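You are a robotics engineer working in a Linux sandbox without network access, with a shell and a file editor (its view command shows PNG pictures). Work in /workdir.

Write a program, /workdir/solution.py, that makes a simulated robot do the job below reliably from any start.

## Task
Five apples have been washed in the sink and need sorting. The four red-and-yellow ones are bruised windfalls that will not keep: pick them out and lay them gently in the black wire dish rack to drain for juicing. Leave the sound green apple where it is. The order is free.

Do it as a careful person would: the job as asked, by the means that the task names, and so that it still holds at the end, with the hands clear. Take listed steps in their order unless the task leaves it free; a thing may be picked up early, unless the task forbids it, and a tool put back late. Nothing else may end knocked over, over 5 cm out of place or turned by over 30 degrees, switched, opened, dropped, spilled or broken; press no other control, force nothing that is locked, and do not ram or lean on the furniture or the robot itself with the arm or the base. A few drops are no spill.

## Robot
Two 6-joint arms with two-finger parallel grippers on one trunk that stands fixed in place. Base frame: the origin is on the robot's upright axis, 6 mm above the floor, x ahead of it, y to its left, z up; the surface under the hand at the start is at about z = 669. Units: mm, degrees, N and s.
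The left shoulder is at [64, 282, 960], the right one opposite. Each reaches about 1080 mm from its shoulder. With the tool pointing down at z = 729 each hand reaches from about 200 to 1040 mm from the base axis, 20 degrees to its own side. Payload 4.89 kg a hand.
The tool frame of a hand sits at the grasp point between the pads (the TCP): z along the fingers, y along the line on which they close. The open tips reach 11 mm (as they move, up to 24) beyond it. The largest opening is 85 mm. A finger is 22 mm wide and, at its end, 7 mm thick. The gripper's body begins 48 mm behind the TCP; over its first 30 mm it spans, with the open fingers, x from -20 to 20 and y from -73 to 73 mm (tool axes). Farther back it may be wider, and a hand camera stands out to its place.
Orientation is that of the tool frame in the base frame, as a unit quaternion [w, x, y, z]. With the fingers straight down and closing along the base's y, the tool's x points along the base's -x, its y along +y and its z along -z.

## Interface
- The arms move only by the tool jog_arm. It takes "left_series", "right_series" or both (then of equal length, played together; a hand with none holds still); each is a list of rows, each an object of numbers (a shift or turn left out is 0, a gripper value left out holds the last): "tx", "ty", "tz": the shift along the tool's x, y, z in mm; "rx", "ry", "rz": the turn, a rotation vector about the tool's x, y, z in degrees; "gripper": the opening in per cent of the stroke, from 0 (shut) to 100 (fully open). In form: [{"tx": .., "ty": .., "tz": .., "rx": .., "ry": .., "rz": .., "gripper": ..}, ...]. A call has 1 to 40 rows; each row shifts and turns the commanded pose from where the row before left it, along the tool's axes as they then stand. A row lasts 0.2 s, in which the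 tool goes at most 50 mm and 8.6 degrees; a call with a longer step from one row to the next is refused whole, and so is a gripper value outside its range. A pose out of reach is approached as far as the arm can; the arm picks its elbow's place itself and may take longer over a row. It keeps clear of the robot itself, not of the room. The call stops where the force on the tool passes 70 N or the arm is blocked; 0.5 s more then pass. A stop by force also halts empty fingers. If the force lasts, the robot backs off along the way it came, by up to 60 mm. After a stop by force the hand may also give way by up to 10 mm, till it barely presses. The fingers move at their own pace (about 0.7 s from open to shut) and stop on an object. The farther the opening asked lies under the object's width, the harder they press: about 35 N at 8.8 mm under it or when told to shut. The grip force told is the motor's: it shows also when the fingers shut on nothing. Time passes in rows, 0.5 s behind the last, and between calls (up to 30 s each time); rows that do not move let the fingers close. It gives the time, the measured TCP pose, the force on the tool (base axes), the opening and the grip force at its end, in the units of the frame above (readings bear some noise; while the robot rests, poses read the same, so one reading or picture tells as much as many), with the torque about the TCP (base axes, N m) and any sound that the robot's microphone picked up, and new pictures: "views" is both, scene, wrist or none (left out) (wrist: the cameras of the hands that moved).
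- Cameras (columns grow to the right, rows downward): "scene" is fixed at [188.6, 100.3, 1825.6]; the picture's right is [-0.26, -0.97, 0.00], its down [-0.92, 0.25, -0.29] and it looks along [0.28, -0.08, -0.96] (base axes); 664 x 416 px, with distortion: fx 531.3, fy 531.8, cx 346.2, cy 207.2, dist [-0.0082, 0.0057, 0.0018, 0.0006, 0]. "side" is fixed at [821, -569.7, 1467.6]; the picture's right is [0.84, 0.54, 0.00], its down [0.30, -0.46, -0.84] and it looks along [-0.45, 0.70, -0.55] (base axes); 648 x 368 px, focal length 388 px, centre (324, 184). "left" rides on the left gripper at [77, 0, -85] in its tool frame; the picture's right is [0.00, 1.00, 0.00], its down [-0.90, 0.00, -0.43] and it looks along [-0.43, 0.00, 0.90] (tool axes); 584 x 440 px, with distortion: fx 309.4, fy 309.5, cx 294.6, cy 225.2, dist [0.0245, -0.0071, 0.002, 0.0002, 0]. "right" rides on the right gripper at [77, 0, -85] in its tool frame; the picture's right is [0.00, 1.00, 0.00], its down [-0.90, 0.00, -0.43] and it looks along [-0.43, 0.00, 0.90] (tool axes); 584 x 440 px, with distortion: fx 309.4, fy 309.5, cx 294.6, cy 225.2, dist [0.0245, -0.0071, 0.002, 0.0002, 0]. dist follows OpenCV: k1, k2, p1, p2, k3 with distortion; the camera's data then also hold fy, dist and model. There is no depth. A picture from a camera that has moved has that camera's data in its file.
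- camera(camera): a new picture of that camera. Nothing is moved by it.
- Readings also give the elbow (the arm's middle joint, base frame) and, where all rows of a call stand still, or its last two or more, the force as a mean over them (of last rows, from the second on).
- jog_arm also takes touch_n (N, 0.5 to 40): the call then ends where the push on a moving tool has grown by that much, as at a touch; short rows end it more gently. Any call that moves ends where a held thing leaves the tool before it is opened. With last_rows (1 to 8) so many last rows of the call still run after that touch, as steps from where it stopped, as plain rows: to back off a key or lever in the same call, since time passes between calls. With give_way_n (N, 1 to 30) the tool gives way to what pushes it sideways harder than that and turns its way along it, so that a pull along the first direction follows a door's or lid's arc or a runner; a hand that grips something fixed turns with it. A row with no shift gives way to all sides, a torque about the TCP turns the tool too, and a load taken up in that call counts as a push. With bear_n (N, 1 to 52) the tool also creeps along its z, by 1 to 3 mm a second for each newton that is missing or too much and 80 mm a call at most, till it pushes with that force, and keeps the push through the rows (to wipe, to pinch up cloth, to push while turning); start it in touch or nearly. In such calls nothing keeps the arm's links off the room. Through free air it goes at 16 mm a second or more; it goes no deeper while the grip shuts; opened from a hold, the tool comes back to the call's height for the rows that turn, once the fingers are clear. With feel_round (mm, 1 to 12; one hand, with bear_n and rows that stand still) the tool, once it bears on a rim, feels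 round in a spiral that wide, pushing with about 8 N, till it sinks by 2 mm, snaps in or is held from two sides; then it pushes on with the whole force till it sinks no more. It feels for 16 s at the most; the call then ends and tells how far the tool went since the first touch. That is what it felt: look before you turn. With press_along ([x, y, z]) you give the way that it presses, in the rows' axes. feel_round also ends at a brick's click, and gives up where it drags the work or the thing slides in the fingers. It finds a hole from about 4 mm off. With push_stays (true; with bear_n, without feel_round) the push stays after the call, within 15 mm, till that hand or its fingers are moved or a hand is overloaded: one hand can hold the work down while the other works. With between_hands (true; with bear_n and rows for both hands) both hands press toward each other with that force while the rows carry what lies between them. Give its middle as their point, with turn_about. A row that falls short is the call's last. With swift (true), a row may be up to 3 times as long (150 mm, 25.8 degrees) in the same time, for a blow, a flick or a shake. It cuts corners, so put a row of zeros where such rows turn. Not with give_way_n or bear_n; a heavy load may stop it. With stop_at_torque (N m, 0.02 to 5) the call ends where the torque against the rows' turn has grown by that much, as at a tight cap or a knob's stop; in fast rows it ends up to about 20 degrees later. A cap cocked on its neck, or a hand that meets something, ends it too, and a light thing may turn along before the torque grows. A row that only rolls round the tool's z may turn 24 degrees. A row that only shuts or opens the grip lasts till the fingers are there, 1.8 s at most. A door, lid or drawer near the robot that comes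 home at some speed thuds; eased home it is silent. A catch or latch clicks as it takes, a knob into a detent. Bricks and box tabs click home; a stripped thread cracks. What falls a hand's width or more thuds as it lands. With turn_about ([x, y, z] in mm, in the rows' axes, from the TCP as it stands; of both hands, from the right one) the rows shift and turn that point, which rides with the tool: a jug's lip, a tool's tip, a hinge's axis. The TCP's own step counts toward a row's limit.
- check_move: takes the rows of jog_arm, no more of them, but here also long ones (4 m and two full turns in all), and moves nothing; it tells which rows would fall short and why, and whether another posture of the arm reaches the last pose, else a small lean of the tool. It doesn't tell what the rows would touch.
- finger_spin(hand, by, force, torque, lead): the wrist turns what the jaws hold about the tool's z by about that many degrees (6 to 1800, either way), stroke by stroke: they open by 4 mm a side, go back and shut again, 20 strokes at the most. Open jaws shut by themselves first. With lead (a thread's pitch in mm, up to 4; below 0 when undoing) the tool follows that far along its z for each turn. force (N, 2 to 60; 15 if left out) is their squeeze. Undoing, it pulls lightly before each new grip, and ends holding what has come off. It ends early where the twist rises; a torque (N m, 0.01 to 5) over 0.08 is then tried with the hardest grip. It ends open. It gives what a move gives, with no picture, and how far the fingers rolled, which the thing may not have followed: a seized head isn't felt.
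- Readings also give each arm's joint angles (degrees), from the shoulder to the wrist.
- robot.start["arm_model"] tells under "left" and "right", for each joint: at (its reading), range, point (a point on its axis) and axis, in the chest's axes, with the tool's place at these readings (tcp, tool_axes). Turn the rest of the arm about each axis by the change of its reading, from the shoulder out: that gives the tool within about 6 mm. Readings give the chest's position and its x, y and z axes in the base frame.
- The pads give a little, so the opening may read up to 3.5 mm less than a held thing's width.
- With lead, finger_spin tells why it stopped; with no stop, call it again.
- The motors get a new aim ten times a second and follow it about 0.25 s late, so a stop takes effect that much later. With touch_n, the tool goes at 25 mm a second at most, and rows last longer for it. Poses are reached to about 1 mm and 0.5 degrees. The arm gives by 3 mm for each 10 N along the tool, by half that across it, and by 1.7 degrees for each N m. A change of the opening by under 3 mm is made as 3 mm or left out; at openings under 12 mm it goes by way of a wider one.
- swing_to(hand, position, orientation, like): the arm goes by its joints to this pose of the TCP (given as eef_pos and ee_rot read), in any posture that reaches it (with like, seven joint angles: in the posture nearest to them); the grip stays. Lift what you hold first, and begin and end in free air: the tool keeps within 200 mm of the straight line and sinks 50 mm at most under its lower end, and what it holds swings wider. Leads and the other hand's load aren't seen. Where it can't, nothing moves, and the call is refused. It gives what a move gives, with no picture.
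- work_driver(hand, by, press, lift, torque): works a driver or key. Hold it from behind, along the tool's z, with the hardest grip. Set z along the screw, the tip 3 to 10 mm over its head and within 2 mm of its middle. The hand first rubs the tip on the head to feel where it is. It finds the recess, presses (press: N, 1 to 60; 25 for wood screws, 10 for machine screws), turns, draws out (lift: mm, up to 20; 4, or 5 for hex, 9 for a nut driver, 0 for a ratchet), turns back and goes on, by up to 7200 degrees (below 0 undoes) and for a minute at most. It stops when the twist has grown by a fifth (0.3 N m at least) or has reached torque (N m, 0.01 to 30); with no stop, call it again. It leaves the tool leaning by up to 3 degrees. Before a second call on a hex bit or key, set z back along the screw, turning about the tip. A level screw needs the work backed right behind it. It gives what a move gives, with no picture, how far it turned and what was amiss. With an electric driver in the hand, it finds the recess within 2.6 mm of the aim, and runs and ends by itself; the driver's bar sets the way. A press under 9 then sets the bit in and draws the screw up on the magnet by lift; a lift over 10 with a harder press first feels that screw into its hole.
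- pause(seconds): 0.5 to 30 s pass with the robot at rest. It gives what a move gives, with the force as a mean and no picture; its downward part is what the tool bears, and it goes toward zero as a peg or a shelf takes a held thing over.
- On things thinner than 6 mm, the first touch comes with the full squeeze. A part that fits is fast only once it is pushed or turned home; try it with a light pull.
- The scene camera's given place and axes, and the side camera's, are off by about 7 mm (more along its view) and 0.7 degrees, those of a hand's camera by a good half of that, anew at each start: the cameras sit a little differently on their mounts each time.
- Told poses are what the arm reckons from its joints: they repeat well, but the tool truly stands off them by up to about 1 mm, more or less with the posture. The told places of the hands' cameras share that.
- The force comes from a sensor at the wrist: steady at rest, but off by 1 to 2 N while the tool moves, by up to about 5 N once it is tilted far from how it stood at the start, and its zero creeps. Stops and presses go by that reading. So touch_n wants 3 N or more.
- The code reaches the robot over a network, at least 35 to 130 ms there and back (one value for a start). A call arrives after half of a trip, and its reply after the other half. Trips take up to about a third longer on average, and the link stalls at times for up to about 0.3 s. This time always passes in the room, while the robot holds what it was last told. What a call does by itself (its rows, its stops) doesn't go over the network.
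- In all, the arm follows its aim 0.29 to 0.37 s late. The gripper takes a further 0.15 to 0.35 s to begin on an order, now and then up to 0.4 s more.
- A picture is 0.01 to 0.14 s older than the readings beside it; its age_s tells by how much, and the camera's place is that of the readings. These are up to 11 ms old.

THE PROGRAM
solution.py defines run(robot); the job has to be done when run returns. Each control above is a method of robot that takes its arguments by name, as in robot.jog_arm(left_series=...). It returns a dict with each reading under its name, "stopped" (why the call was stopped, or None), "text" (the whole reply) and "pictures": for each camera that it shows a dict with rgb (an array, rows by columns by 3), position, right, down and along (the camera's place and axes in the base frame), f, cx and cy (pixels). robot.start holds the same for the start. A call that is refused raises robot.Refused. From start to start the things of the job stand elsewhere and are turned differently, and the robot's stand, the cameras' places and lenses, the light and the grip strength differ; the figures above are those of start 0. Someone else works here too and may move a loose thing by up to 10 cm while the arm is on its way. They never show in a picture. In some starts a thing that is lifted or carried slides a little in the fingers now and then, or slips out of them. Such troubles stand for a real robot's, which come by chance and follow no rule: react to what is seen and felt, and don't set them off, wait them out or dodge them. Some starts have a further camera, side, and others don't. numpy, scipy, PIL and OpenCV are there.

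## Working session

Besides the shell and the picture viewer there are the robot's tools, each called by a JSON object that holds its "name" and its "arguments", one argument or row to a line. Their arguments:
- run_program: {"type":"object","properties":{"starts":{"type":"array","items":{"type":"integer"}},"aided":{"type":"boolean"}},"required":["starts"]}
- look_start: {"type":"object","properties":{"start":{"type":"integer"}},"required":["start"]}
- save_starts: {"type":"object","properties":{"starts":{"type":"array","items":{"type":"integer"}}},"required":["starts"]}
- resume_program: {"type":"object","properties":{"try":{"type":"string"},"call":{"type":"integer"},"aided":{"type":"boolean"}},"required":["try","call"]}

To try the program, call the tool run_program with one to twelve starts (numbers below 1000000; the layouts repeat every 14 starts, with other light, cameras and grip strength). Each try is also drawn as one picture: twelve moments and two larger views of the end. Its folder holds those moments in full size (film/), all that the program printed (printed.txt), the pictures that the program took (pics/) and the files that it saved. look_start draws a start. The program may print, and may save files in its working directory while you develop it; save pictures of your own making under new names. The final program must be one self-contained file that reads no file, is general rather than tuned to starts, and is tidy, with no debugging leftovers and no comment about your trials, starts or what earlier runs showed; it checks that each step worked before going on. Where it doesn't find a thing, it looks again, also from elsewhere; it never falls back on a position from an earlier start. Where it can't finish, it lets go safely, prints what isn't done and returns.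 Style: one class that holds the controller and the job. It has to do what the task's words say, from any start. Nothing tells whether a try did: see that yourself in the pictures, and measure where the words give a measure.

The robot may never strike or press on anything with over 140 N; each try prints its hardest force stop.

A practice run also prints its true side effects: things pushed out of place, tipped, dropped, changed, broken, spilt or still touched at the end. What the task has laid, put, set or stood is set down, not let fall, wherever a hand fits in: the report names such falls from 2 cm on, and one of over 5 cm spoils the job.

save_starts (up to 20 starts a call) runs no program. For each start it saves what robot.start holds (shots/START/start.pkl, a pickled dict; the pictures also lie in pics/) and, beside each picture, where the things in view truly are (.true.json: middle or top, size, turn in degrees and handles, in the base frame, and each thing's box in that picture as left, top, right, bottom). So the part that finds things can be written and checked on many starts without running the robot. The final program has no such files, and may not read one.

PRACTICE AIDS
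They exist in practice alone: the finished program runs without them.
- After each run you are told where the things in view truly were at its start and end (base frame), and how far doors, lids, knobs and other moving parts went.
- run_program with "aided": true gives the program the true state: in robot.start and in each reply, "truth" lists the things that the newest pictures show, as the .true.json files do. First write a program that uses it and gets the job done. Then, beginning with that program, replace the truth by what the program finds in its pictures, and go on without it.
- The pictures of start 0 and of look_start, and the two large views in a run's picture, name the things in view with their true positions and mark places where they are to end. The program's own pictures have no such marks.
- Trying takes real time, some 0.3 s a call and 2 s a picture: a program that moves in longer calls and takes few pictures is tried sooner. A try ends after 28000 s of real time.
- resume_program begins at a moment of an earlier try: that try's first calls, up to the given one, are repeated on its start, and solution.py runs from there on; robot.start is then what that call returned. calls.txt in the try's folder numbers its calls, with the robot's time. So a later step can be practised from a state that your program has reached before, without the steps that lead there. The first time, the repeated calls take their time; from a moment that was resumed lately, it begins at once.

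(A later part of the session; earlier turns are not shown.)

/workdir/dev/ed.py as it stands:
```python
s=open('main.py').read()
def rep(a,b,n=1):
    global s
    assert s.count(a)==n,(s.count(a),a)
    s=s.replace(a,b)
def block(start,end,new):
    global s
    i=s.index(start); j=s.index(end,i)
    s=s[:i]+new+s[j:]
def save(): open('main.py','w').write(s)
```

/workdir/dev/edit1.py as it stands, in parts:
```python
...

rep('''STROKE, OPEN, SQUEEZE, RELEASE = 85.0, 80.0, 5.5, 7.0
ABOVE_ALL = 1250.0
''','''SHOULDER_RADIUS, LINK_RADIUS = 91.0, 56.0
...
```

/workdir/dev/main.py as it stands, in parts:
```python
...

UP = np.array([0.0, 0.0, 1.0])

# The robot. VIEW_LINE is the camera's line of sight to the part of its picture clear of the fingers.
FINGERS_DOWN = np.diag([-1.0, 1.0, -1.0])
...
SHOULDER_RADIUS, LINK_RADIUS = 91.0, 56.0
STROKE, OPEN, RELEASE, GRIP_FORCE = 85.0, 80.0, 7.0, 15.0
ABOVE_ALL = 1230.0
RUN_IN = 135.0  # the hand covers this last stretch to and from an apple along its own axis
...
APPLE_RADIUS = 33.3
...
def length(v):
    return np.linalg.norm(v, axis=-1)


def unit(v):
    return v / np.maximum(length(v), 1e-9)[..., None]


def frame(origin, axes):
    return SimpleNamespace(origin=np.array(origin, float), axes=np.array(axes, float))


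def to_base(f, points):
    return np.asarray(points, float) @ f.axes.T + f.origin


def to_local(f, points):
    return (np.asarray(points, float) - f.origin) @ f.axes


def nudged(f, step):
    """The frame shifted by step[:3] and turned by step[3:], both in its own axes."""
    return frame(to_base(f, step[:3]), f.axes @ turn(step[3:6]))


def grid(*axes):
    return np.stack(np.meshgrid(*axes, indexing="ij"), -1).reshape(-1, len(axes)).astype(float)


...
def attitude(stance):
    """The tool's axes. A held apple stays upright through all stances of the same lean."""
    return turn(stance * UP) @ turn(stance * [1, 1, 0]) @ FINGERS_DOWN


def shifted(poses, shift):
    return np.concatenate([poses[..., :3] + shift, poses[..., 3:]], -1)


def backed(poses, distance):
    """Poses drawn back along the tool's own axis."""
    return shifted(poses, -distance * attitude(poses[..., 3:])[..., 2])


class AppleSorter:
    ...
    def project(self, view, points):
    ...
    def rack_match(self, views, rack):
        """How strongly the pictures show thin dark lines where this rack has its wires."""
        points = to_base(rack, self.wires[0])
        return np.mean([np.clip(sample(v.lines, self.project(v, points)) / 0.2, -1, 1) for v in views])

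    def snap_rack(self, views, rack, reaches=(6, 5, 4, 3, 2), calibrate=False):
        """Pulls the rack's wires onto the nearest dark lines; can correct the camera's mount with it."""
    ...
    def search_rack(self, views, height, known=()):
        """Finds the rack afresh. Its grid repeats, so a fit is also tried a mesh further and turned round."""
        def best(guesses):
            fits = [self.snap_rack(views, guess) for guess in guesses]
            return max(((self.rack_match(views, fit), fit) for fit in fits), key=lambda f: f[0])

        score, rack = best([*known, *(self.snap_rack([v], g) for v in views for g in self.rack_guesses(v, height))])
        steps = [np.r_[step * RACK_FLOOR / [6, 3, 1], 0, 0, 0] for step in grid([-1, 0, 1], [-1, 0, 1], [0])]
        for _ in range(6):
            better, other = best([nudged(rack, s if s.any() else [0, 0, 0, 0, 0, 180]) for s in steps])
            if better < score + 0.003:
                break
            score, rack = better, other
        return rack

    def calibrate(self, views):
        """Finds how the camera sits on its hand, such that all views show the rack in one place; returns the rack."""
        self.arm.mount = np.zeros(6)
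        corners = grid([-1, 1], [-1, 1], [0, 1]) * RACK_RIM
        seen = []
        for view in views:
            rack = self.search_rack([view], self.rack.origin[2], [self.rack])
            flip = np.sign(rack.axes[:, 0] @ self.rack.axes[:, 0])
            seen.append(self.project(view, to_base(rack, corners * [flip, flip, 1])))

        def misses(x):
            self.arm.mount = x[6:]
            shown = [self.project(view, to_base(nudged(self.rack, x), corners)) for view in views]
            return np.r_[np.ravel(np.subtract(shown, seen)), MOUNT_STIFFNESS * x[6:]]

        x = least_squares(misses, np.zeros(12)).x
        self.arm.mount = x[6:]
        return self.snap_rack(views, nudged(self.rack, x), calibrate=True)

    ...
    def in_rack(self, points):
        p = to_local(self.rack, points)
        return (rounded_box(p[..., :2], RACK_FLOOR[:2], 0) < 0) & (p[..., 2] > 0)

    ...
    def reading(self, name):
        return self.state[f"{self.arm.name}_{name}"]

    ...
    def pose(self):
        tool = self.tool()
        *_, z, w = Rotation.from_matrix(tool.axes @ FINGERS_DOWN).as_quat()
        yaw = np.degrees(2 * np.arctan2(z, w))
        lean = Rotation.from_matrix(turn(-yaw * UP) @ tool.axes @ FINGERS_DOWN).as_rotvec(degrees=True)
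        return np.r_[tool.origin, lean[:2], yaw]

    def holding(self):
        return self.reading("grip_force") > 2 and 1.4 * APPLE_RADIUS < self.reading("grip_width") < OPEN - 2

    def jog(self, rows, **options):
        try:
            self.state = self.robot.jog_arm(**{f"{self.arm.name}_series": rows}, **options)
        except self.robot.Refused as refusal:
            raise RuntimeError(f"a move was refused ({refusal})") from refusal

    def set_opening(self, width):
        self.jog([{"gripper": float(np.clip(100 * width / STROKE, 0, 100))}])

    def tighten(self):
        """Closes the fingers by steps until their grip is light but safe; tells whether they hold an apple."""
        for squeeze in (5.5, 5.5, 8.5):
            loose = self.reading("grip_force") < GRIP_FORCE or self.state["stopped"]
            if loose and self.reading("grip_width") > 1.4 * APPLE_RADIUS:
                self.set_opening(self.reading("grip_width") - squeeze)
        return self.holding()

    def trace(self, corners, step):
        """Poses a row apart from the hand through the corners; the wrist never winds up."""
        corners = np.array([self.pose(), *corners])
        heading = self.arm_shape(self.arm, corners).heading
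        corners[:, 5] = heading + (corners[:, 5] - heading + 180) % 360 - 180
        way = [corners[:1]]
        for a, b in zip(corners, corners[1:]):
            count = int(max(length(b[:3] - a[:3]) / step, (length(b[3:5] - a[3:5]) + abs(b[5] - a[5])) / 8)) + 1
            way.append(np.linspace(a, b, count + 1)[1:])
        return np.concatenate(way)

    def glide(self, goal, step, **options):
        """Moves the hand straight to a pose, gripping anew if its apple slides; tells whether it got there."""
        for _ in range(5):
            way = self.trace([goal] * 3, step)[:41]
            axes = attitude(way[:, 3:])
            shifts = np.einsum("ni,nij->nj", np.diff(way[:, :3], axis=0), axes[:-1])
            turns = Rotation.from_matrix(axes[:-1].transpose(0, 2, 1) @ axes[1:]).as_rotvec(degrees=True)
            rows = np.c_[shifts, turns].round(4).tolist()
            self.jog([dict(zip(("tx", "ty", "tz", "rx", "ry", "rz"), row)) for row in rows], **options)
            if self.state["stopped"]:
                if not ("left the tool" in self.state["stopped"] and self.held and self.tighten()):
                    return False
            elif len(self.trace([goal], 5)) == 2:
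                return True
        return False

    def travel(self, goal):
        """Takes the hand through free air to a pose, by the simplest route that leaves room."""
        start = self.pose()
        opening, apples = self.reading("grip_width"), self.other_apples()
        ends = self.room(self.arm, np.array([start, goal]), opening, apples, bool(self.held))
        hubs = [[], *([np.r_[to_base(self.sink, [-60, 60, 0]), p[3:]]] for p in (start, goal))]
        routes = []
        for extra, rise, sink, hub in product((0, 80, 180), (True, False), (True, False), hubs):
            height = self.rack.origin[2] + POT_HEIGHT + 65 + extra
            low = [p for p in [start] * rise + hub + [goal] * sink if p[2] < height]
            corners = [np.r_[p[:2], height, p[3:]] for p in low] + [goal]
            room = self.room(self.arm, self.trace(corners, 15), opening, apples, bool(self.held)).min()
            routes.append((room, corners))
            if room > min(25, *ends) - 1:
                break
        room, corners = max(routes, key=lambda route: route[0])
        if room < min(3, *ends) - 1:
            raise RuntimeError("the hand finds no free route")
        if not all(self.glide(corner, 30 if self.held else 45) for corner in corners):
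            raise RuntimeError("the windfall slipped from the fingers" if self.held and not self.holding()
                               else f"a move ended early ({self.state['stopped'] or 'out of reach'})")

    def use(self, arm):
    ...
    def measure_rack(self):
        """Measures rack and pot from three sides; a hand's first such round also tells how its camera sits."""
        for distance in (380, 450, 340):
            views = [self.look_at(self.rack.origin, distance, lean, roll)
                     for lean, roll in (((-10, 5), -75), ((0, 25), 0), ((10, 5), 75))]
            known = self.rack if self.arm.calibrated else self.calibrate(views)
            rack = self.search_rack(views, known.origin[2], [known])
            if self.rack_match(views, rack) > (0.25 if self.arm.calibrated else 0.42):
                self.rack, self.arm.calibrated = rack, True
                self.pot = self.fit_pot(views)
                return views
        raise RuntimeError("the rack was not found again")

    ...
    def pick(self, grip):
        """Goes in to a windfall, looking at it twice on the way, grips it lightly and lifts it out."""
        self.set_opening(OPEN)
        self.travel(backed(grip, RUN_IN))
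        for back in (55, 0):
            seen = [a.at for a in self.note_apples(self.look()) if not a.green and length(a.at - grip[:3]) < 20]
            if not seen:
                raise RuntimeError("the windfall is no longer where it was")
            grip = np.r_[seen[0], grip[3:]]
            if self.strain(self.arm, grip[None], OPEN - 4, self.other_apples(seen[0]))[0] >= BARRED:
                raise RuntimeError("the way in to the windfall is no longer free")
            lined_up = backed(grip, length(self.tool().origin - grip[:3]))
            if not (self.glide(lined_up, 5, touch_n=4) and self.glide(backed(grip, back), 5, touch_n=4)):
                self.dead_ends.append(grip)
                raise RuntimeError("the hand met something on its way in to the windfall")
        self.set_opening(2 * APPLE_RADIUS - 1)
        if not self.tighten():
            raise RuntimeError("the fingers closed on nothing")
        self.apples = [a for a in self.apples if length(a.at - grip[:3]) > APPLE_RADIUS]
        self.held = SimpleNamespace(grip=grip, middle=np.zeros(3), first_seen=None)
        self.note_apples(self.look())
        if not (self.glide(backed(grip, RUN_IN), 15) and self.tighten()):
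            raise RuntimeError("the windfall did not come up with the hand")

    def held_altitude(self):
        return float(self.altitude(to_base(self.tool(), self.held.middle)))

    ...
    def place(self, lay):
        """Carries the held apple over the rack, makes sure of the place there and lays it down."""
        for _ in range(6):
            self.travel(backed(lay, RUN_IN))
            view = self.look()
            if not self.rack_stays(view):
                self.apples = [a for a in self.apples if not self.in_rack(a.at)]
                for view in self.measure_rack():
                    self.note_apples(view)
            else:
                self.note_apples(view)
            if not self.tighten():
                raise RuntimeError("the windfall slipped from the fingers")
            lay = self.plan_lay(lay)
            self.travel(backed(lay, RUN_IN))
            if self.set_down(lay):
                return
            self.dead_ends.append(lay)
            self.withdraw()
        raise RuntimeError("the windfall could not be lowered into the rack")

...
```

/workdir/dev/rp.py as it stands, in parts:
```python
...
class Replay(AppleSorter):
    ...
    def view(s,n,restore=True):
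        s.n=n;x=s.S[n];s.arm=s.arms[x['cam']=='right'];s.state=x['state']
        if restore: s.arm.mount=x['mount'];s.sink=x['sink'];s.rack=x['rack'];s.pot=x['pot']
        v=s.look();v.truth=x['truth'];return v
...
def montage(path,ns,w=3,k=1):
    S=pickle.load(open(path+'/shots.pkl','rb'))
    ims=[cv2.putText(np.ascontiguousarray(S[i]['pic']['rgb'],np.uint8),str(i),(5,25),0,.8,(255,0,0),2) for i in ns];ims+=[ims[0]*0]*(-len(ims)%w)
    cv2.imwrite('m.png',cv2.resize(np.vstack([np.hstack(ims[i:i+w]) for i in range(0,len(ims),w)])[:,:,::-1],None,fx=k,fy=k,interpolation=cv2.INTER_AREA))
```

View /workdir/runs/009_start102/film.png

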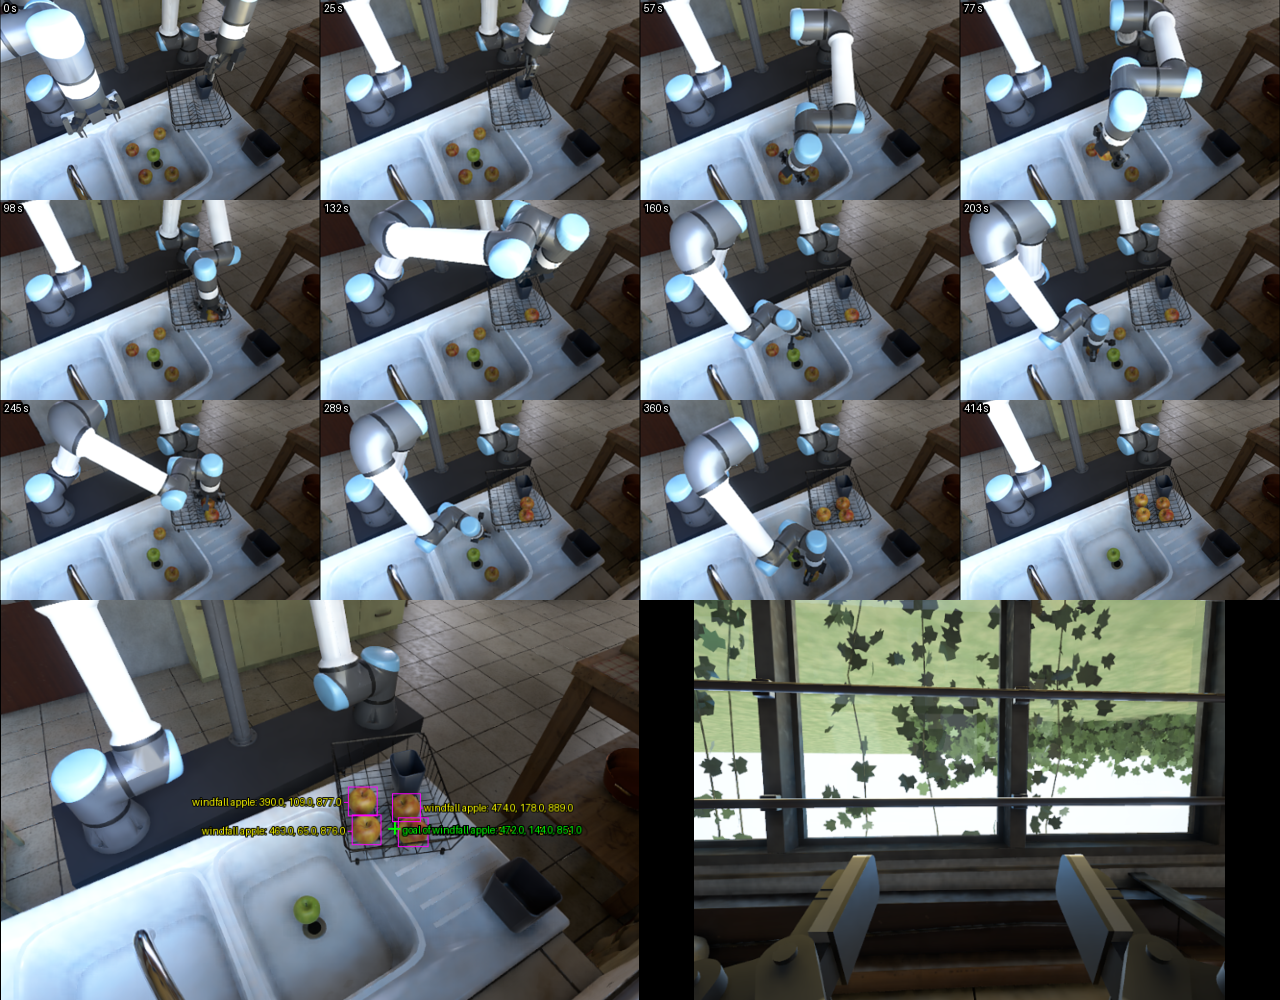

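```bash
cd /workdir/runs; grep -B12 -A1 "RECOVER" 009_start102/log.txt | tr -s ' ' | cut -c1-190; echo; grep -B4 -A7 "SLIDE" 009_start10[234]/log.txt -h | tr -s ' ' | cut -c1-150; grep -B1 -A8 "NO " 009_start100/log.txt | grep "stays\|RACK\|go 30" | tr -s ' '
```

```text
 135.0 r go 45 [ 462.6 -56.9 1016.4 0. 25. -20.1] [-0.4 -0.5 0.3] [0.3, 0.6, 0.3] 85.1 0.1 
 140.3 r go 45 [ 472.6 178.2 1128.2 10. 0. 120. ] [-0.3 0.6 -0.7] [0.1, 0.1, 0.5] 85.1 0.0 
 RACK [419.4 173.3 851.4 -28.6 5. ] 0.65 pot [-44. 52. 0.] mount [-3. -0.2 6.9 -0. 0.3 -0.5]
 jog {'gripper': 94.1} [472.3, 178.6, 1127.6] [0.11, 0.22, 0.48] 80.4 0.1 
 146.8 r go 45 [ 419.2 -72.2 1097.4 -5. -20. 130. ] [ 0.2 -0. -0.4] [0.2, 0.2, -0.2] 80.1 0.1 
 149.1 r go 45 [419.2 -72.2 832.8 -5. -20. 130. ] [ 0.5 -0.6 0.1] [0.5, 0.2, 0.2] 80.4 0.0 
 pic 18 w[400. -28. 706.]/1.00/1.03
 150.6 r go 5 [421.2 -70.8 833.4 -5. -20. 130. ] [0. 0.5 0.5] [0.4, -0.4, 0.4] 80.4 0.0 
 155.1 r go 5 [408.7 -45.2 757.8 -5. -20. 130. ] [-0. 0.4 -0.7] [0.5, -0.1, 0.6] 80.1 0.0 
 pic 19 w[401. -28. 706.]/1.00/1.02
 156.6 r go 5 [409.1 -45.6 756.8 -5. -20. 130. ] [0.5 0.4 0.4] [0.6, -0.1, 0.2] 80.4 0.0 
 159.8 r go 5 [400.8 -28.5 706.2 -5. -20. 130. ] [-0.1 -0.8 1.4] [1.3, -0.2, 0.6] 80.4 0.0 !!SHORT stopped in row 13 (right hand): the force on the tool changed by as mu
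RECOVER
 162.9 r go 5 [407.7 -43.5 749.7 -4.9 -20.1 129.8] [-0.5 -0.4 0.5] [0.8, 0.4, 0.2] 80.4 0.1 

 202.7 r go 5 [ 399.4 -192.8 706.2 -5. -15. -120. ] [-0. -0.5 0.1] [0.3, 0.3, 0.5] 80.1 0.0 
 jog {'gripper': 77.2} [399.6, -193.2, 705.8] [0.3, 0.21, 1.02] 66.4 32.1 
 pic 24 
 held [0. 0. 0.] [ 1.2 -0.4 -1.9] alt -0.4 
SLIDE [403.3, -189.5, 726.2] 65.5 0.3
 jog {'gripper': 70.6} [403.5, -189.5, 726.3] [0.51, -0.12, 0.42] 64.4 14.5 
 jog {'gripper': 69.3} [403.5, -189.5, 726.3] [0.43, -0.07, 0.2] 64.4 20.3 
 210.3 r go 15 [ 426.9 -168.4 836.1 -5. -15. -120. ] [-0.2 0. -0.2] [0.5, -0.1, -1.2] 64.4 20.2 
 212.9 r go 30 [ 426.7 -168.4 1017.1 -5.1 -14.8 240.1] [0.1 0.7 0.2] [0.5, 0.6, -1.2] 64.4 20.0 
 220.2 r go 30 [ 489.1 164. 1021. -5. -15. 120. ] [ 0.6 -0.5 -1.1] [1.1, -0.4, -0.7] 64.4 20.1 
 stays 25 True [420.1 172.3 850.9 -28.7 5.1] 0.4
 pic 25 w[547. 166. 892.]/0.98/1.01
--
 232.3 r go 5 [485.1 -71.8 754.9 5. -5. 150. ] [-0.5 -0. -0.1] [0.1, 1.1, 0.6] 80.0 0.0 
 pic 26 w[479. -74. 700.]/1.00/1.01
 234.1 r go 5 [485.3 -72.2 754.7 5. -5. 150. ] [-0.1 -0.4 0.2] [0.0, 0.0, 0.8] 80.0 0.1 
 237.7 r go 5 [478.8 -74. 700.2 5. -5. 150. ] [ 0.1 -0.4 -0.1] [0.2, 1.1, 0.6] 80.0 0.2 
SLIDE [478.4, -74.1, 699.9] 67.3 2.8
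 jog {'gripper': 77.2} [478.4, -74.1, 699.9] [0.08, 0.92, 1.11] 67.3 2.8 stopped in row 1 (right hand): the held thing left the tool; the commanded po
 jog {'gripper': 72.7} [478.5, -74.1, 700.3] [0.23, 0.88, 1.13] 66.3 22.4 
 pic 27 
 held [0. 0. 0.] [0.8 0.2 0.9] alt 0.1 
 245.6 r go 15 [494.9 -69.7 834.2 5. -5. 150. ] [-0.3 -0.1 -0. ] [0.1, -0.2, -1.8] 66.3 23.6 
 248.2 r go 30 [ 494.6 -69.8 1018.4 5.1 -5. 150.1] [-0.6 -0.3 -0.2] [0.2, 0.2, -0.5] 66.3 22.6 
 251.6 r go 30 [ 473.6 252.9 1021.7 5. -5. 110. ] [ 0.5 -0.1 0.4] [1.0, 1.1, -0.7] 66.3 23.0 
--
 83.1 r go 5 [ 659.7 -129.8 755.7 -5. 10. 90. ] [-0.2 -0.1 0.8] [-0.1, 0.7, 0.6] 80.3 0.0 
 pic 12 w[ 665. -139. 702.]/1.00/1.00 w[662. -47. 702.]/0.58/1.02 G[ 535. -121. 702.]/0.55/1.03
 84.6 r go 5 [ 659.9 -129.8 756.5 -5. 10. 90. ] [-0.5 -0. -0. ] [0.0, 0.7, 0.8] 80.3 0.0 
 88.1 r go 5 [ 664.7 -139.5 701.8 -5. 10. 90. ] [ 0.8 0.2 -0.6] [0.1, 0.9, 1.0] 80.3 0.0 
SLIDE [665.2, -139.4, 700.4] 68.0 2.5
 jog {'gripper': 77.2} [665.2, -139.4, 700.4] [-0.41, 0.7, 1.32] 68.0 2.5 stopped in row 1 (right hand): the held thing left the tool; the commanded p
 jog {'gripper': 73.5} [665.0, -139.4, 700.9] [-0.54, 0.65, 1.6] 66.8 17.4 
 pic 13 
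 held [0. 0. 0.] [-0.2 -0.2 0.1] alt -0.9 
 95.8 r go 15 [ 653. -116. 834.2 -5. 10. 90. ] [0.1 0.3 0.3] [0.0, 0.5, -1.1] 66.8 16.0 
 98.4 r go 30 [ 653.1 -115.7 1019.3 -4.9 10. 90.2] [-0.6 -0.4 -0.7] [-0.2, 0.8, -0.9] 66.8 16.4 
 101.7 r go 30 [ 451.5 127. 1022.4 -5. 10. 30. ] [1.7 0.3 0.3] [0.2, 0.2, -1.5] 66.8 16.8 
--
 298.1 r go 5 [ 446.5 -113.1 701.8 5. -5. 140. ] [0.3 0.1 0.3] [0.9, 0.6, 0.1] 80.0 0.0 
 jog {'gripper': 77.2} [446.9, -113.0, 702.5] [0.57, 0.71, 0.07] 66.8 21.8 
 pic 34 
 held [0. 0. 0.] [-0.5 -0.9 3. ] alt 0.7 
SLIDE [448.3, -112.9, 713.0] 67.2 2.3
 jog {'gripper': 72.6} [448.0, -113.1, 712.4] [0.6, 0.57, -2.29] 66.8 20.5 
 306.1 r go 15 [ 463.1 -111.7 835.7 5. -5. 140. ] [0.6 0.2 0.6] [0.6, 0.7, -2.3] 66.8 20.7 
 308.6 r go 30 [ 463.7 -111.5 1019.3 5.1 -5. 140. ] [-0.5 -0.3 -0.3] [0.6, 0.8, -2.0] 66.8 20.6 
 312.1 r go 30 [ 548.2 211.4 1022.7 5. -5. 50. ] [0.9 0.5 0.2] [0.1, 0.3, -1.8] 66.8 20.5 
 stays 35 True [550.2 163.7 853.1 178.5 0.3] 0.37
 pic 35 w[461. 230. 888.]/0.90/1.04
 held [0. 0. 0.] [-0.5 -0.9 3. ] alt 134.5 
 314.3 r go 30 [ 400.9 148.7 1035.5 -5. -5. 50. ] [-0.2 -0.8 0.9] [0.4, -0.5, -1.3] 67.3 15.0 
 stays 35 !!NO [420.8 214.5 866.4 -8.5 0.4] 0.35
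 318.9 r go 30 [ 423.3 213.1 1149.3 0. 5. -30. ] [-0.1 0.7 0.2] [-0.3, -0.4, -1.0] 65.6 7.2 
 321.3 r go 30 [ 506.9 164.8 1131.3 0. 25. -30. ] [-0.5 -0.5 0.3] [-1.4, 0.2, -0.9] 65.3 6.0 
 324.5 r go 30 [ 475. -47.7 1032.4 0.2 24.8 -30. ] [-0.8 0.5 -0. ] [-0.6, 1.0, -0.8] 65.3 5.8 
 330.1 r go 30 [ 453. 208. 1147.4 5. 0. 120. ] [1.1 0.3 0.1] [-0.6, -0.8, -1.3] 65.3 6.1 
 RACK [420.8 214.8 867.2 -8.5 0.2] 0.41 pot [-39. 58. 0.] mount [-7.1 3.2 2.5 0.1 -0.1 0. ]
```

```bash
cd /workdir/dev; cat > tstay.py <<'E'
from rp import *
import re
np.set_printoptions(precision=2)
for run in sys.argv[1:]:
    path='../runs/'+run; A=Replay(path)
    for n in map(int,re.findall(r'stays (\d+)',open(path+'/log.txt').read())):
        v=A.view(n); r0=A.rack
        if not A.S[n]['held']: continue
        own=A.rack_match([v],A.snap_rack([v],r0))
        best=A.search_rack([v],r0.origin[2],[r0])
        al=[A.rack_match([v],A.snap_rack([v],nudged(r0,[25*i,38.3*j,0,0,0,0]))) for i,j in ((1,0),(-1,0),(2,0),(-2,0),(0,1),(0,-1),(1,1),(-1,-1))]
        print(run[4:],n,f'own {own:.2f} best {A.rack_match([v],best):.2f}',to_local(r0,best.origin).round(),'alias/own',np.array(al)/own)
E
export OMP_NUM_THREADS=1; python3 tstay.py 009_start100 009_start101 009_start102 007_start10 > o1.txt & python3 tstay.py 009_start103 009_start104 009_start105 009_start36 > o2.txt; wait; cat o1.txt o2.txt | tr -s ' '; python3 -c "
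from rp import *
montage('../runs/009_start100',[34,35,39],3)"
```

```text
start100 11 own 0.45 best 0.45 [-1. -0. 0.] alias/own [0.7 0.54 0.68 0.59 0.7 0.79 0.57 0.56]
start100 18 own 0.35 best 0.35 [-0. 1. -0.] alias/own [0.86 0.81 0.73 0.65 0.47 0.54 0.42 0.52]
start100 28 own 0.30 best 0.30 [-1. -1. -0.] alias/own [0.73 0.72 0.72 0.64 0.6 0.77 0.46 0.6 ]
start100 35 own 0.36 best 0.38 [-0. -1. -1.] alias/own [0.78 0.79 0.78 0.8 0.54 0.67 0.32 0.54]
start101 11 own 0.42 best 0.42 [-0. -0. -0.] alias/own [0.8 0.76 0.61 0.63 0.49 0.54 0.45 0.49]
start101 21 own 0.28 best 0.28 [-0. -0. -0.] alias/own [0.64 0.47 0.57 0.27 0.35 0.46 0.33 0.28]
start101 28 own 0.32 best 0.32 [-0. -0. -1.] alias/own [0.79 0.74 0.72 0.51 0.58 0.51 0.51 0.49]
start101 35 own 0.33 best 0.33 [0. 1. 1.] alias/own [0.61 0.54 0.48 0.52 0.7 0.68 0.46 0.51]
start102 11 own 0.46 best 0.46 [ 1. -1. -0.] alias/own [0.68 0.51 0.67 0.58 0.68 0.75 0.52 0.54]
start102 25 own 0.40 best 0.40 [ 1. -0. -0.] alias/own [0.73 0.6 0.59 0.57 0.58 0.58 0.48 0.47]
start102 32 own 0.37 best 0.37 [-1. 0. 1.] alias/own [0.68 0.58 0.47 0.47 0.51 0.68 0.34 0.43]
start102 39 own 0.33 best 0.33 [-1. 0. -1.] alias/own [0.77 0.89 0.71 0.71 0.73 0.64 0.69 0.58]
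start10 14 own 0.31 best 0.31 [-0. -0. 0.] alias/own [0.79 0.46 0.65 0.31 0.44 0.48 0.29 0.25]
start10 21 own 0.46 best 0.46 [-0. 0. -0.] alias/own [0.73 0.65 0.61 0.62 0.59 0.64 0.46 0.55]
start10 28 own 0.32 best 0.32 [0. 0. 1.] alias/own [0.66 0.63 0.64 0.58 0.55 0.78 0.47 0.58]
start10 38 own 0.35 best 0.35 [-0. -0. 0.] alias/own [0.64 0.58 0.54 0.56 0.64 0.71 0.43 0.53]
start103 14 own 0.46 best 0.46 [-1. -0. -0.] alias/own [0.61 0.52 0.59 0.46 0.68 0.76 0.45 0.55]
start103 21 own 0.47 best 0.47 [-1. -0. -1.] alias/own [0.74 0.63 0.61 0.58 0.55 0.61 0.44 0.54]
start103 28 own 0.38 best 0.38 [0. 1. 1.] alias/own [0.62 0.57 0.63 0.53 0.54 0.76 0.38 0.52]
start103 35 own 0.34 best 0.34 [ 0. 0. -0.] alias/own [0.64 0.58 0.54 0.54 0.63 0.63 0.46 0.49]
start104 14 own 0.40 best 0.40 [-1. 1. -1.] alias/own [0.65 0.52 0.59 0.55 0.52 0.45 0.34 0.19]
start104 21 own 0.45 best 0.45 [-1. -0. 0.] alias/own [0.65 0.54 0.54 0.57 0.65 0.66 0.45 0.54]
start104 28 own 0.39 best 0.39 [1. 1. 1.] alias/own [0.61 0.56 0.6 0.55 0.57 0.73 0.4 0.54]
start104 35 own 0.37 best 0.37 [ 1. 0. -0.] alias/own [0.66 0.56 0.55 0.55 0.59 0.72 0.37 0.48]
start105 14 own 0.35 best 0.35 [ 1. -1. 1.] alias/own [0.68 0.61 0.56 0.3 0.53 0.56 0.3 0.19]
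start105 21 own 0.43 best 0.43 [ 1. -1. 0.] alias/own [0.7 0.6 0.58 0.56 0.6 0.65 0.49 0.54]
start105 28 own 0.38 best 0.38 [-1. -0. 1.] alias/own [0.61 0.58 0.61 0.52 0.62 0.77 0.42 0.54]
start105 35 own 0.33 best 0.33 [ 0. 0. -0.] alias/own [0.67 0.58 0.53 0.53 0.63 0.64 0.47 0.52]
start36 11 own 0.46 best 0.46 [-0. -0. -0.] alias/own [0.62 0.53 0.61 0.58 0.65 0.75 0.44 0.55]
start36 18 own 0.35 best 0.35 [0. 0. 0.] alias/own [0.76 0.7 0.74 0.64 0.62 0.83 0.55 0.7 ]
start36 28 own 0.43 best 0.43 [-0. -0. -0.] alias/own [0.69 0.59 0.54 0.57 0.58 0.66 0.43 0.53]
start36 35 own 0.33 best 0.33 [-0. 0. 0.] alias/own [0.65 0.61 0.52 0.54 0.65 0.65 0.47 0.49]
```

View /workdir/dev/m.png

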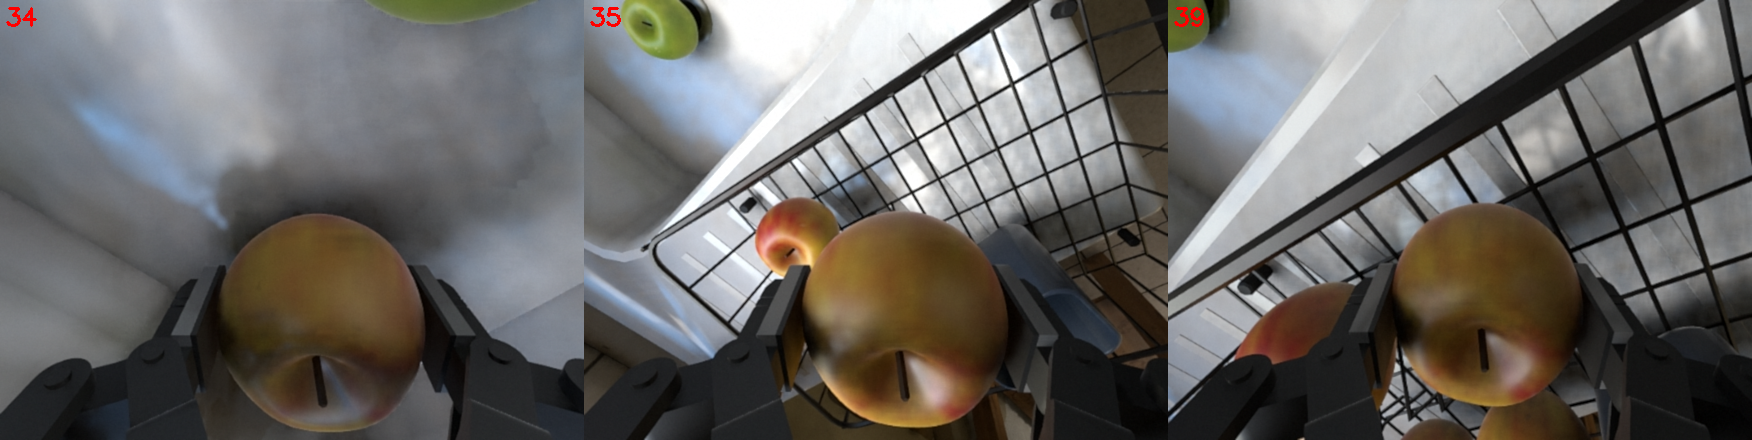

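```bash
cd /workdir/dev; python3 - <<'E'
from ed import *
rep('''def grid(*axes):''','''def facing(f, like):
    """The frame, turned half round if its x runs against that of the other."""
    return f if f.axes[:, 0] @ like.axes[:, 0] > 0 else nudged(f, HALF_TURN)


def grid(*axes):''')
rep('''UP = np.array([0.0, 0.0, 1.0])
''','''UP = np.array([0.0, 0.0, 1.0])
HALF_TURN = [0, 0, 0, 0, 0, 180]
''')
rep("s if s.any() else [0, 0, 0, 0, 0, 180]","s if s.any() else HALF_TURN")
rep('''            rack = self.search_rack([view], self.rack.origin[2], [self.rack])
            flip = np.sign(rack.axes[:, 0] @ self.rack.axes[:, 0])
            seen.append(self.project(view, to_base(rack, corners * [flip, flip, 1])))
''','''            rack = facing(self.search_rack([view], self.rack.origin[2], [self.rack]), self.rack)
            seen.append(self.project(view, to_base(rack, corners)))
''')
rep('''                self.rack, self.arm.calibrated = rack, True
''','''                self.rack = facing(rack, known) if any(arm.calibrated for arm in self.arms) else rack
                self.arm.calibrated = True
''')
rep('''        rack = self.search_rack([view], self.rack.origin[2], [self.rack])
        corners = grid([-1, 1], [-1, 1], [0])''','''        rack = facing(self.search_rack([view], self.rack.origin[2], [self.rack]), self.rack)
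        corners = grid([-1, 1], [-1, 1], [0])''')
rep("STROKE, OPEN, RELEASE, GRIP_FORCE = 85.0, 80.0, 7.0, 15.0","STROKE, OPEN, SQUEEZE, RELEASE = 85.0, 80.0, 5.5, 7.0\nLEAST_GRIP = 14.0")
block("    def tighten","    def trace",'''    def tighten(self):
        """Closes the fingers a step further while their grip is slack; tells whether they hold an apple."""
        for squeeze in (SQUEEZE, SQUEEZE + 3):
            slack = self.reading("grip_force") < LEAST_GRIP or self.state["stopped"]
            if slack and self.reading("grip_width") > 1.4 * APPLE_RADIUS:
                self.set_opening(self.reading("grip_width") - squeeze)
        return self.holding()

''')
block("    def glide","    def travel",'''    def glide(self, goal, step, **options):
        """Moves the hand straight to a pose, keeping hold of its apple; tells whether it got there."""
        for _ in range(5):
            if self.held and not self.tighten():
                raise RuntimeError("the windfall slipped from the fingers")
            way = self.trace([goal] * 3, step)[:41]
            axes = attitude(way[:, 3:])
            shifts = np.einsum("ni,nij->nj", np.diff(way[:, :3], axis=0), axes[:-1])
            turns = Rotation.from_matrix(axes[:-1].transpose(0, 2, 1) @ axes[1:]).as_rotvec(degrees=True)
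            rows = np.c_[shifts, turns].round(4).tolist()
            self.jog([dict(zip(("tx", "ty", "tz", "rx", "ry", "rz"), row)) for row in rows], **options)
            stop, tool = self.state["stopped"], self.tool()
            if stop and "left the tool" not in stop:
                return False
            if not stop and length(tool.origin - goal[:3]) < 5 and np.allclose(tool.axes, attitude(goal[3:]), atol=0.1):
                return True
        return False

''')
rep('''            raise RuntimeError("the windfall slipped from the fingers" if self.held and not self.holding()
                               else f"a move ended early ({self.state['stopped'] or 'out of reach'})")
''','''            raise RuntimeError(f"a move ended early ({self.state['stopped'] or 'out of reach'})")
''')
rep('''        self.set_opening(2 * APPLE_RADIUS - 1)
''','''        self.set_opening(2 * APPLE_RADIUS)
        self.set_opening(self.reading("grip_width") - SQUEEZE)
''')
rep('''        if not (self.glide(backed(grip, RUN_IN), 15) and self.tighten()):
            raise RuntimeError("the windfall did not come up with the hand")''','''        if not self.glide(backed(grip, RUN_IN), 15):
            raise RuntimeError("the hand was stopped as it lifted the windfall")''')
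rep('''            if not self.tighten():
                raise RuntimeError("the windfall slipped from the fingers")
            lay = self''','''            lay = self''')
save()
E
awk 'length>120{print FILENAME": "FNR}' main.py
cat > fault.py <<'E'


class Faulty(Logged):
    """Self-made faults, to exercise the recovery paths."""
    npick=nplace=0
    def pick(s,grip):
        s.npick+=1
        if s.npick==1:
            d=unit((s.sink.origin-grip[:3])*[1,1,0])*30; print('FAULT apple belief',d)
            for a in s.apples:
                if length(a.at-grip[:3])<5: a.at=a.at+d
            grip=shifted(grip,d)
        super().pick(grip)
    def drop(s):
        print('FAULT drop at',to_local(s.sink,s.tool().origin),s.held_altitude()); s.set_opening(78); s.jog([{'tz':0.}]*2); s.set_opening(60)
    def place(s,lay):
        s.nplace+=1
        if s.nplace==1: s.drop()
        if s.nplace==2:
            d=np.array([35,-45,0.]); print('FAULT rack belief',d)
            for a in s.apples:
                if s.in_rack(a.at): a.at=a.at+d
            s.rack=frame(s.rack.origin+d,s.rack.axes); lay=shifted(lay,d)
        if s.nplace==3: s.travel(backed(lay,RUN_IN)); s.drop()
        if s.nplace==5:
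            s.travel(np.r_[to_base(s.sink,[20,90,350]),s.pose()[3:]]); s.drop()
        super().place(lay)
Logged=Faulty
E
cat main.py log.py fault.py > ../solution.py
```

```text
(no output)
```

{"name": "run_program", "arguments": {
  "starts": [0,1,4,5,13],
  "aided": true
}}

```text
start 0: the program ran to its end; ended at 568 s after 257 calls; force stops 0; side effects: windfall was dropped, not set down; windfall apple was let fall 12 cm into its place; picture: runs/010_start0/film.png
truly, at the start (base frame, mm): windfall apple middle [441.0, 89.0, 699.0], turned -175.0 degrees; dish rack top [565.0, 343.0, 856.0], turned 13.0 degrees; windfall apple middle [456.0, -71.0, 699.0], turned -175.0 degrees; windfall apple middle [639.0, 102.0, 700.0], turned 3.0 degrees; windfall apple middle [695.0, 1.0, 699.0], turned -148.0 degrees; swivel spout middle [774.0, -205.0, 1084.0], turned to 0.0 degrees (shut -50.0, open 30.0); cutlery pot middle [449.0, 377.0, 907.0], turned 21.0 degrees; dish rack middle [507.0, 329.0, 885.0], turned 13.0 degrees
truly, at the end (base frame, mm): windfall apple middle [609.0, 423.0, 887.0], turned -17.0 degrees; dish rack top [565.0, 343.0, 856.0], turned 13.0 degrees; windfall apple middle [610.0, 287.0, 887.0], turned 25.0 degrees; windfall apple middle [527.0, 270.0, 888.0], turned -47.0 degrees; windfall apple middle [534.0, 396.0, 888.0], turned 0.0 degrees
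truly, parts that move: swivel spout turns from -50 (shut) to 30 (open) degrees: 0 at the start, 0 to 0 on the way, 0 at the end; tap lever turns from 0 (shut) to 50 (open) degrees: -0 at the start, -0 to -0 on the way, -0 at the end; gas bottle valve turns from 0 (shut) to 180 (open) degrees: 0 at the start, 0 to 0 on the way, 0 at the end
FAULT apple belief [-29.7   4.4  -0. ]
Trying again: the windfall is no longer where it was.
FAULT drop at [109.3 -47.1 168.4] 132.8787942454878
Trying again: the windfall slipped from the fingers.
FAULT rack belief [ 35. -45.   0.]
NOSTAY 19
FAULT drop at [ 15.1 363.  355.2] 133.51587056497326
Trying again: the windfall slipped from the fingers.
FAULT drop at [ 20.3  90.3 351.1] 315.5787942454877
Trying again: the windfall slipped from the fingers.
Done: the four windfalls lie in the dish rack.
END 567.9 l7 l7 l10 l4 l5 r15 r17 r5  [  7 -62] [ 91 -64] [41 56] [118  65]

start 1: the program ran to its end; ended at 590 s after 265 calls; force stops 0; side effects: windfall was dropped, not set down; windfall apple was let fall 12 cm into its place; picture: runs/010_start1/film.png
truly, at the start (base frame, mm): windfall apple middle [438.0, -41.0, 715.0], turned -15.0 degrees; dish rack top [491.0, 248.0, 872.0], turned -10.0 degrees; windfall apple middle [461.0, -126.0, 715.0], turned -177.0 degrees; windfall apple middle [665.0, 10.0, 716.0], turned -16.0 degrees; windfall apple middle [666.0, -108.0, 715.0], turned 174.0 degrees; swivel spout middle [762.0, -271.0, 1100.0], turned to 0.0 degrees (shut -50.0, open 30.0); cutlery pot middle [399.0, 326.0, 923.0], turned -2.0 degrees; dish rack middle [432.0, 259.0, 901.0], turned -10.0 degrees; tap lever middle [826.0, -303.0, 895.0], turned to -0.0 degrees (shut 0.0, open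 50.0)
truly, at the end (base frame, mm): windfall apple middle [511.0, 174.0, 903.0], turned -106.0 degrees; dish rack top [491.0, 248.0, 872.0], turned -10.0 degrees; windfall apple middle [564.0, 310.0, 905.0], turned -87.0 degrees; windfall apple middle [426.0, 197.0, 904.0], turned -123.0 degrees; windfall apple middle [429.0, 343.0, 908.0], turned 85.0 degrees
truly, parts that move: swivel spout turns from -50 (shut) to 30 (open) degrees: 0 at the start, 0 to 0 on the way, 0 at the end; tap lever turns from 0 (shut) to 50 (open) degrees: -0 at the start, -0 to -0 on the way, -0 at the end
FAULT apple belief [30.  -0.1 -0. ]
Trying again: the windfall is no longer where it was.
FAULT drop at [-89.2  -4.4 165.5] 129.9843221818936
Trying again: the windfall slipped from the fingers.
FAULT rack belief [ 35. -45.   0.]
NOSTAY 22
FAULT drop at [-47.6 320.2 350.1] 130.54210993274324
Trying again: the windfall slipped from the fingers.
FAULT drop at [ 19.7  89.6 349.8] 314.28432218189363
Trying again: the windfall slipped from the fingers.
Trying again: there is no room to take a windfall to the rack.
Trying again: there is no room to take a windfall to the rack.
Trying again: there is no room to take a windfall to the rack.
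Trying again: there is no room to take a windfall to the rack.
Trying again: there is no room to take a windfall to the rack.
Trying again: there is no room to take a windfall to the rack.
Trying again: there is no room to take a windfall to the rack.
Trying again: there is no room to take a windfall to the rack.
Trying again: there is no room to take a windfall to the rack.
Trying again: there is no room to take a windfall to the rack.
Trying again: there is no room to take a windfall to the rack.
Trying again: there is no room to take a windfall to the rack.
Trying again: there is no room to take a windfall to the rack.
Done: the four windfalls lie in the dish rack.
END 589.9 r9 r8 r7 r11 r4 r4 r5  [121  76] [-19  82] [  7 -60] [ 92 -76]

start 4: the program ran to its end; ended at 548 s after 266 calls; force stops 0; side effects: tap spout was changed; windfall was dropped, not set down; windfall apple was let fall 12 cm into its place; picture: runs/010_start4/film.png
truly, at the start (base frame, mm): windfall apple middle [400.0, -29.0, 711.0], turned -99.0 degrees; dish rack top [472.0, 144.0, 859.0], turned -29.0 degrees; windfall apple middle [400.0, -192.0, 710.0], turned 175.0 degrees; windfall apple middle [610.0, -99.0, 711.0], turned 112.0 degrees; windfall apple middle [550.0, -205.0, 710.0], turned 175.0 degrees; swivel spout middle [678.0, -378.0, 1095.0], turned to 0.0 degrees (shut -50.0, open 30.0); cutlery pot middle [405.0, 235.0, 914.0], turned -22.0 degrees; dish rack middle [419.0, 171.0, 888.0], turned -29.0 degrees; sponge pot middle [772.0, 213.0, 895.0], turned 175.0 degrees; tap lever middle [737.0, -418.0, 890.0], turned to -0.0 degrees (shut 0.0, open 50.0)
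truly, at the end (base frame, mm): windfall apple middle [453.0, 55.0, 887.0], turned -180.0 degrees; dish rack top [472.0, 143.0, 859.0], turned -29.0 degrees; windfall apple middle [475.0, 233.0, 897.0], turned 10.0 degrees; windfall apple middle [395.0, 111.0, 885.0], turned 4.0 degrees; windfall apple middle [534.0, 147.0, 895.0], turned -8.0 degrees
truly, parts that move: swivel spout turns from -50 (shut) to 30 (open) degrees: 0 at the start, -10.1 to 0 on the way, -10.1 at the end; tap lever turns from 0 (shut) to 50 (open) degrees: -0 at the start, -0 to -0 on the way, -0 at the end; left sink window turns from 0 (shut) to 36 (open) degrees: 0 at the start, 0 to 0 on the way, 0 at the end
FAULT apple belief [-11.1  27.9  -0. ]
Trying again: the windfall is no longer where it was.
FAULT drop at [ 55.7 -73.5 168.5] 133.04383654406703
Trying again: the windfall slipped from the fingers.
FAULT rack belief [ 35. -45.   0.]
NOSTAY 19
FAULT drop at [-69.1 289.1 350.1] 132.7107770332221
Trying again: the windfall slipped from the fingers.
FAULT drop at [ 19.9  90.3 349.9] 314.4438365440671
Trying again: the windfall slipped from the fingers.
SHORT 478.6 5 stopped in row 19 (right hand): the force on the tool change
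Not done: 1 of the 4 windfalls were not seen in the dish rack.
END 547.9 l4 l4 l13 r12 r8 r5 r10  [ 88 -85] [  9 -63] [111  35]

start 5: the program ran to its end; ended at 474 s after 220 calls; force stops 0; side effects: windfall was dropped, not set down; windfall apple was let fall 11 cm into its place; picture: runs/010_start5/film.png
truly, at the start (base frame, mm): windfall apple middle [480.0, -73.0, 709.0], turned -11.0 degrees; dish rack top [494.0, 199.0, 866.0], turned -176.0 degrees; windfall apple middle [560.0, -162.0, 709.0], turned -176.0 degrees; windfall apple middle [697.0, 9.0, 709.0], turned -176.0 degrees; windfall apple middle [727.0, -124.0, 709.0], turned -158.0 degrees; cutlery pot middle [603.0, 147.0, 917.0], turned -168.0 degrees; dish rack middle [553.0, 203.0, 895.0], turned -176.0 degrees; sponge pot middle [792.0, 292.0, 894.0], turned -176.0 degrees; swivel spout middle [794.0, -307.0, 1094.0], turned to 0.0 degrees (shut -50.0, open 30.0)
truly, at the end (base frame, mm): windfall apple middle [441.0, 134.0, 897.0], turned 80.0 degrees; dish rack top [494.0, 198.0, 866.0], turned -176.0 degrees; windfall apple middle [458.0, 261.0, 897.0], turned 45.0 degrees; windfall apple middle [543.0, 271.0, 897.0], turned -139.0 degrees; windfall apple middle [550.0, 119.0, 898.0], turned -85.0 degrees
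truly, parts that move: swivel spout turns from -50 (shut) to 30 (open) degrees: 0 at the start, 0 to 0 on the way, 0 at the end; tap lever turns from 0 (shut) to 50 (open) degrees: -0 at the start, -0 to -0 on the way, -0 at the end
FAULT apple belief [-28.5   9.4  -0. ]
Trying again: the windfall is no longer where it was.
FAULT drop at [115.6 -32.7 168.2] 132.6742543224162
Trying again: the windfall slipped from the fingers.
FAULT rack belief [ 35. -45.   0.]
NOSTAY 22
FAULT drop at [-81.8 258.8 352.7] 129.89435164965883
Trying again: the windfall slipped from the fingers.
FAULT drop at [ 20.3  90.5 349.8] 314.2742543224161
Trying again: the windfall slipped from the fingers.
Done: the four windfalls lie in the dish rack.
END 473.6 r9 r8 r7 r9 r4 r6 r5  [117  60] [ 90 -65] [  7 -66] [10 85]

start 13: the program ran to its end; ended at 505 s after 241 calls; force stops 0; side effects: stored green was pushed out of place; windfall was dropped, not set down; picture: runs/010_start13/film.png
truly, at the start (base frame, mm): windfall apple middle [402.0, 96.0, 698.0], turned -173.0 degrees; dish rack top [307.0, 270.0, 850.0], turned -85.0 degrees; windfall apple middle [421.0, -62.0, 698.0], turned -173.0 degrees; windfall apple middle [498.0, 113.0, 699.0], turned -163.0 degrees; windfall apple middle [637.0, 22.0, 699.0], turned -112.0 degrees; cutlery pot middle [360.0, 383.0, 894.0], turned -76.0 degrees; dish rack middle [302.0, 331.0, 874.0], turned -85.0 degrees; sponge pot middle [700.0, 410.0, 883.0], turned -173.0 degrees; swivel spout middle [728.0, -189.0, 1084.0], turned to 0.0 degrees (shut -50.0, open 30.0)
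truly, at the end (base frame, mm): windfall apple middle [236.0, 316.0, 872.0], turned 1.0 degrees; windfall apple middle [311.0, 340.0, 883.0], turned 121.0 degrees; windfall apple middle [236.0, 237.0, 871.0], turned -50.0 degrees; windfall apple middle [339.0, 242.0, 883.0], turned -27.0 degrees
truly, parts that move: swivel spout turns from -50 (shut) to 30 (open) degrees: 0 at the start, 0 to 0 on the way, 0 at the end; tap lever turns from 0 (shut) to 50 (open) degrees: -0 at the start, -0 to -0 on the way, -0 at the end
FAULT apple belief [-29.9   2.   -0. ]
Trying again: the windfall is no longer where it was.
FAULT drop at [ 75.1 -39.8 162.4] 126.89237245066576
Trying again: the windfall slipped from the fingers.
FAULT rack belief [ 35. -45.   0.]
NOSTAY 19
FAULT drop at [-140.8  311.   346.1] 132.9662863181049
Trying again: the windfall slipped from the fingers.
FAULT drop at [ 20.4  90.2 350.1] 314.59237245066566
Trying again: the windfall slipped from the fingers.
NOSTAY 51
Done: the four windfalls lie in the dish rack.
END 505.1 l6 l6 l7 r8 r4 r6 r7  [  6 -63] [-8 12] [88 34] [ 87 -70]
```

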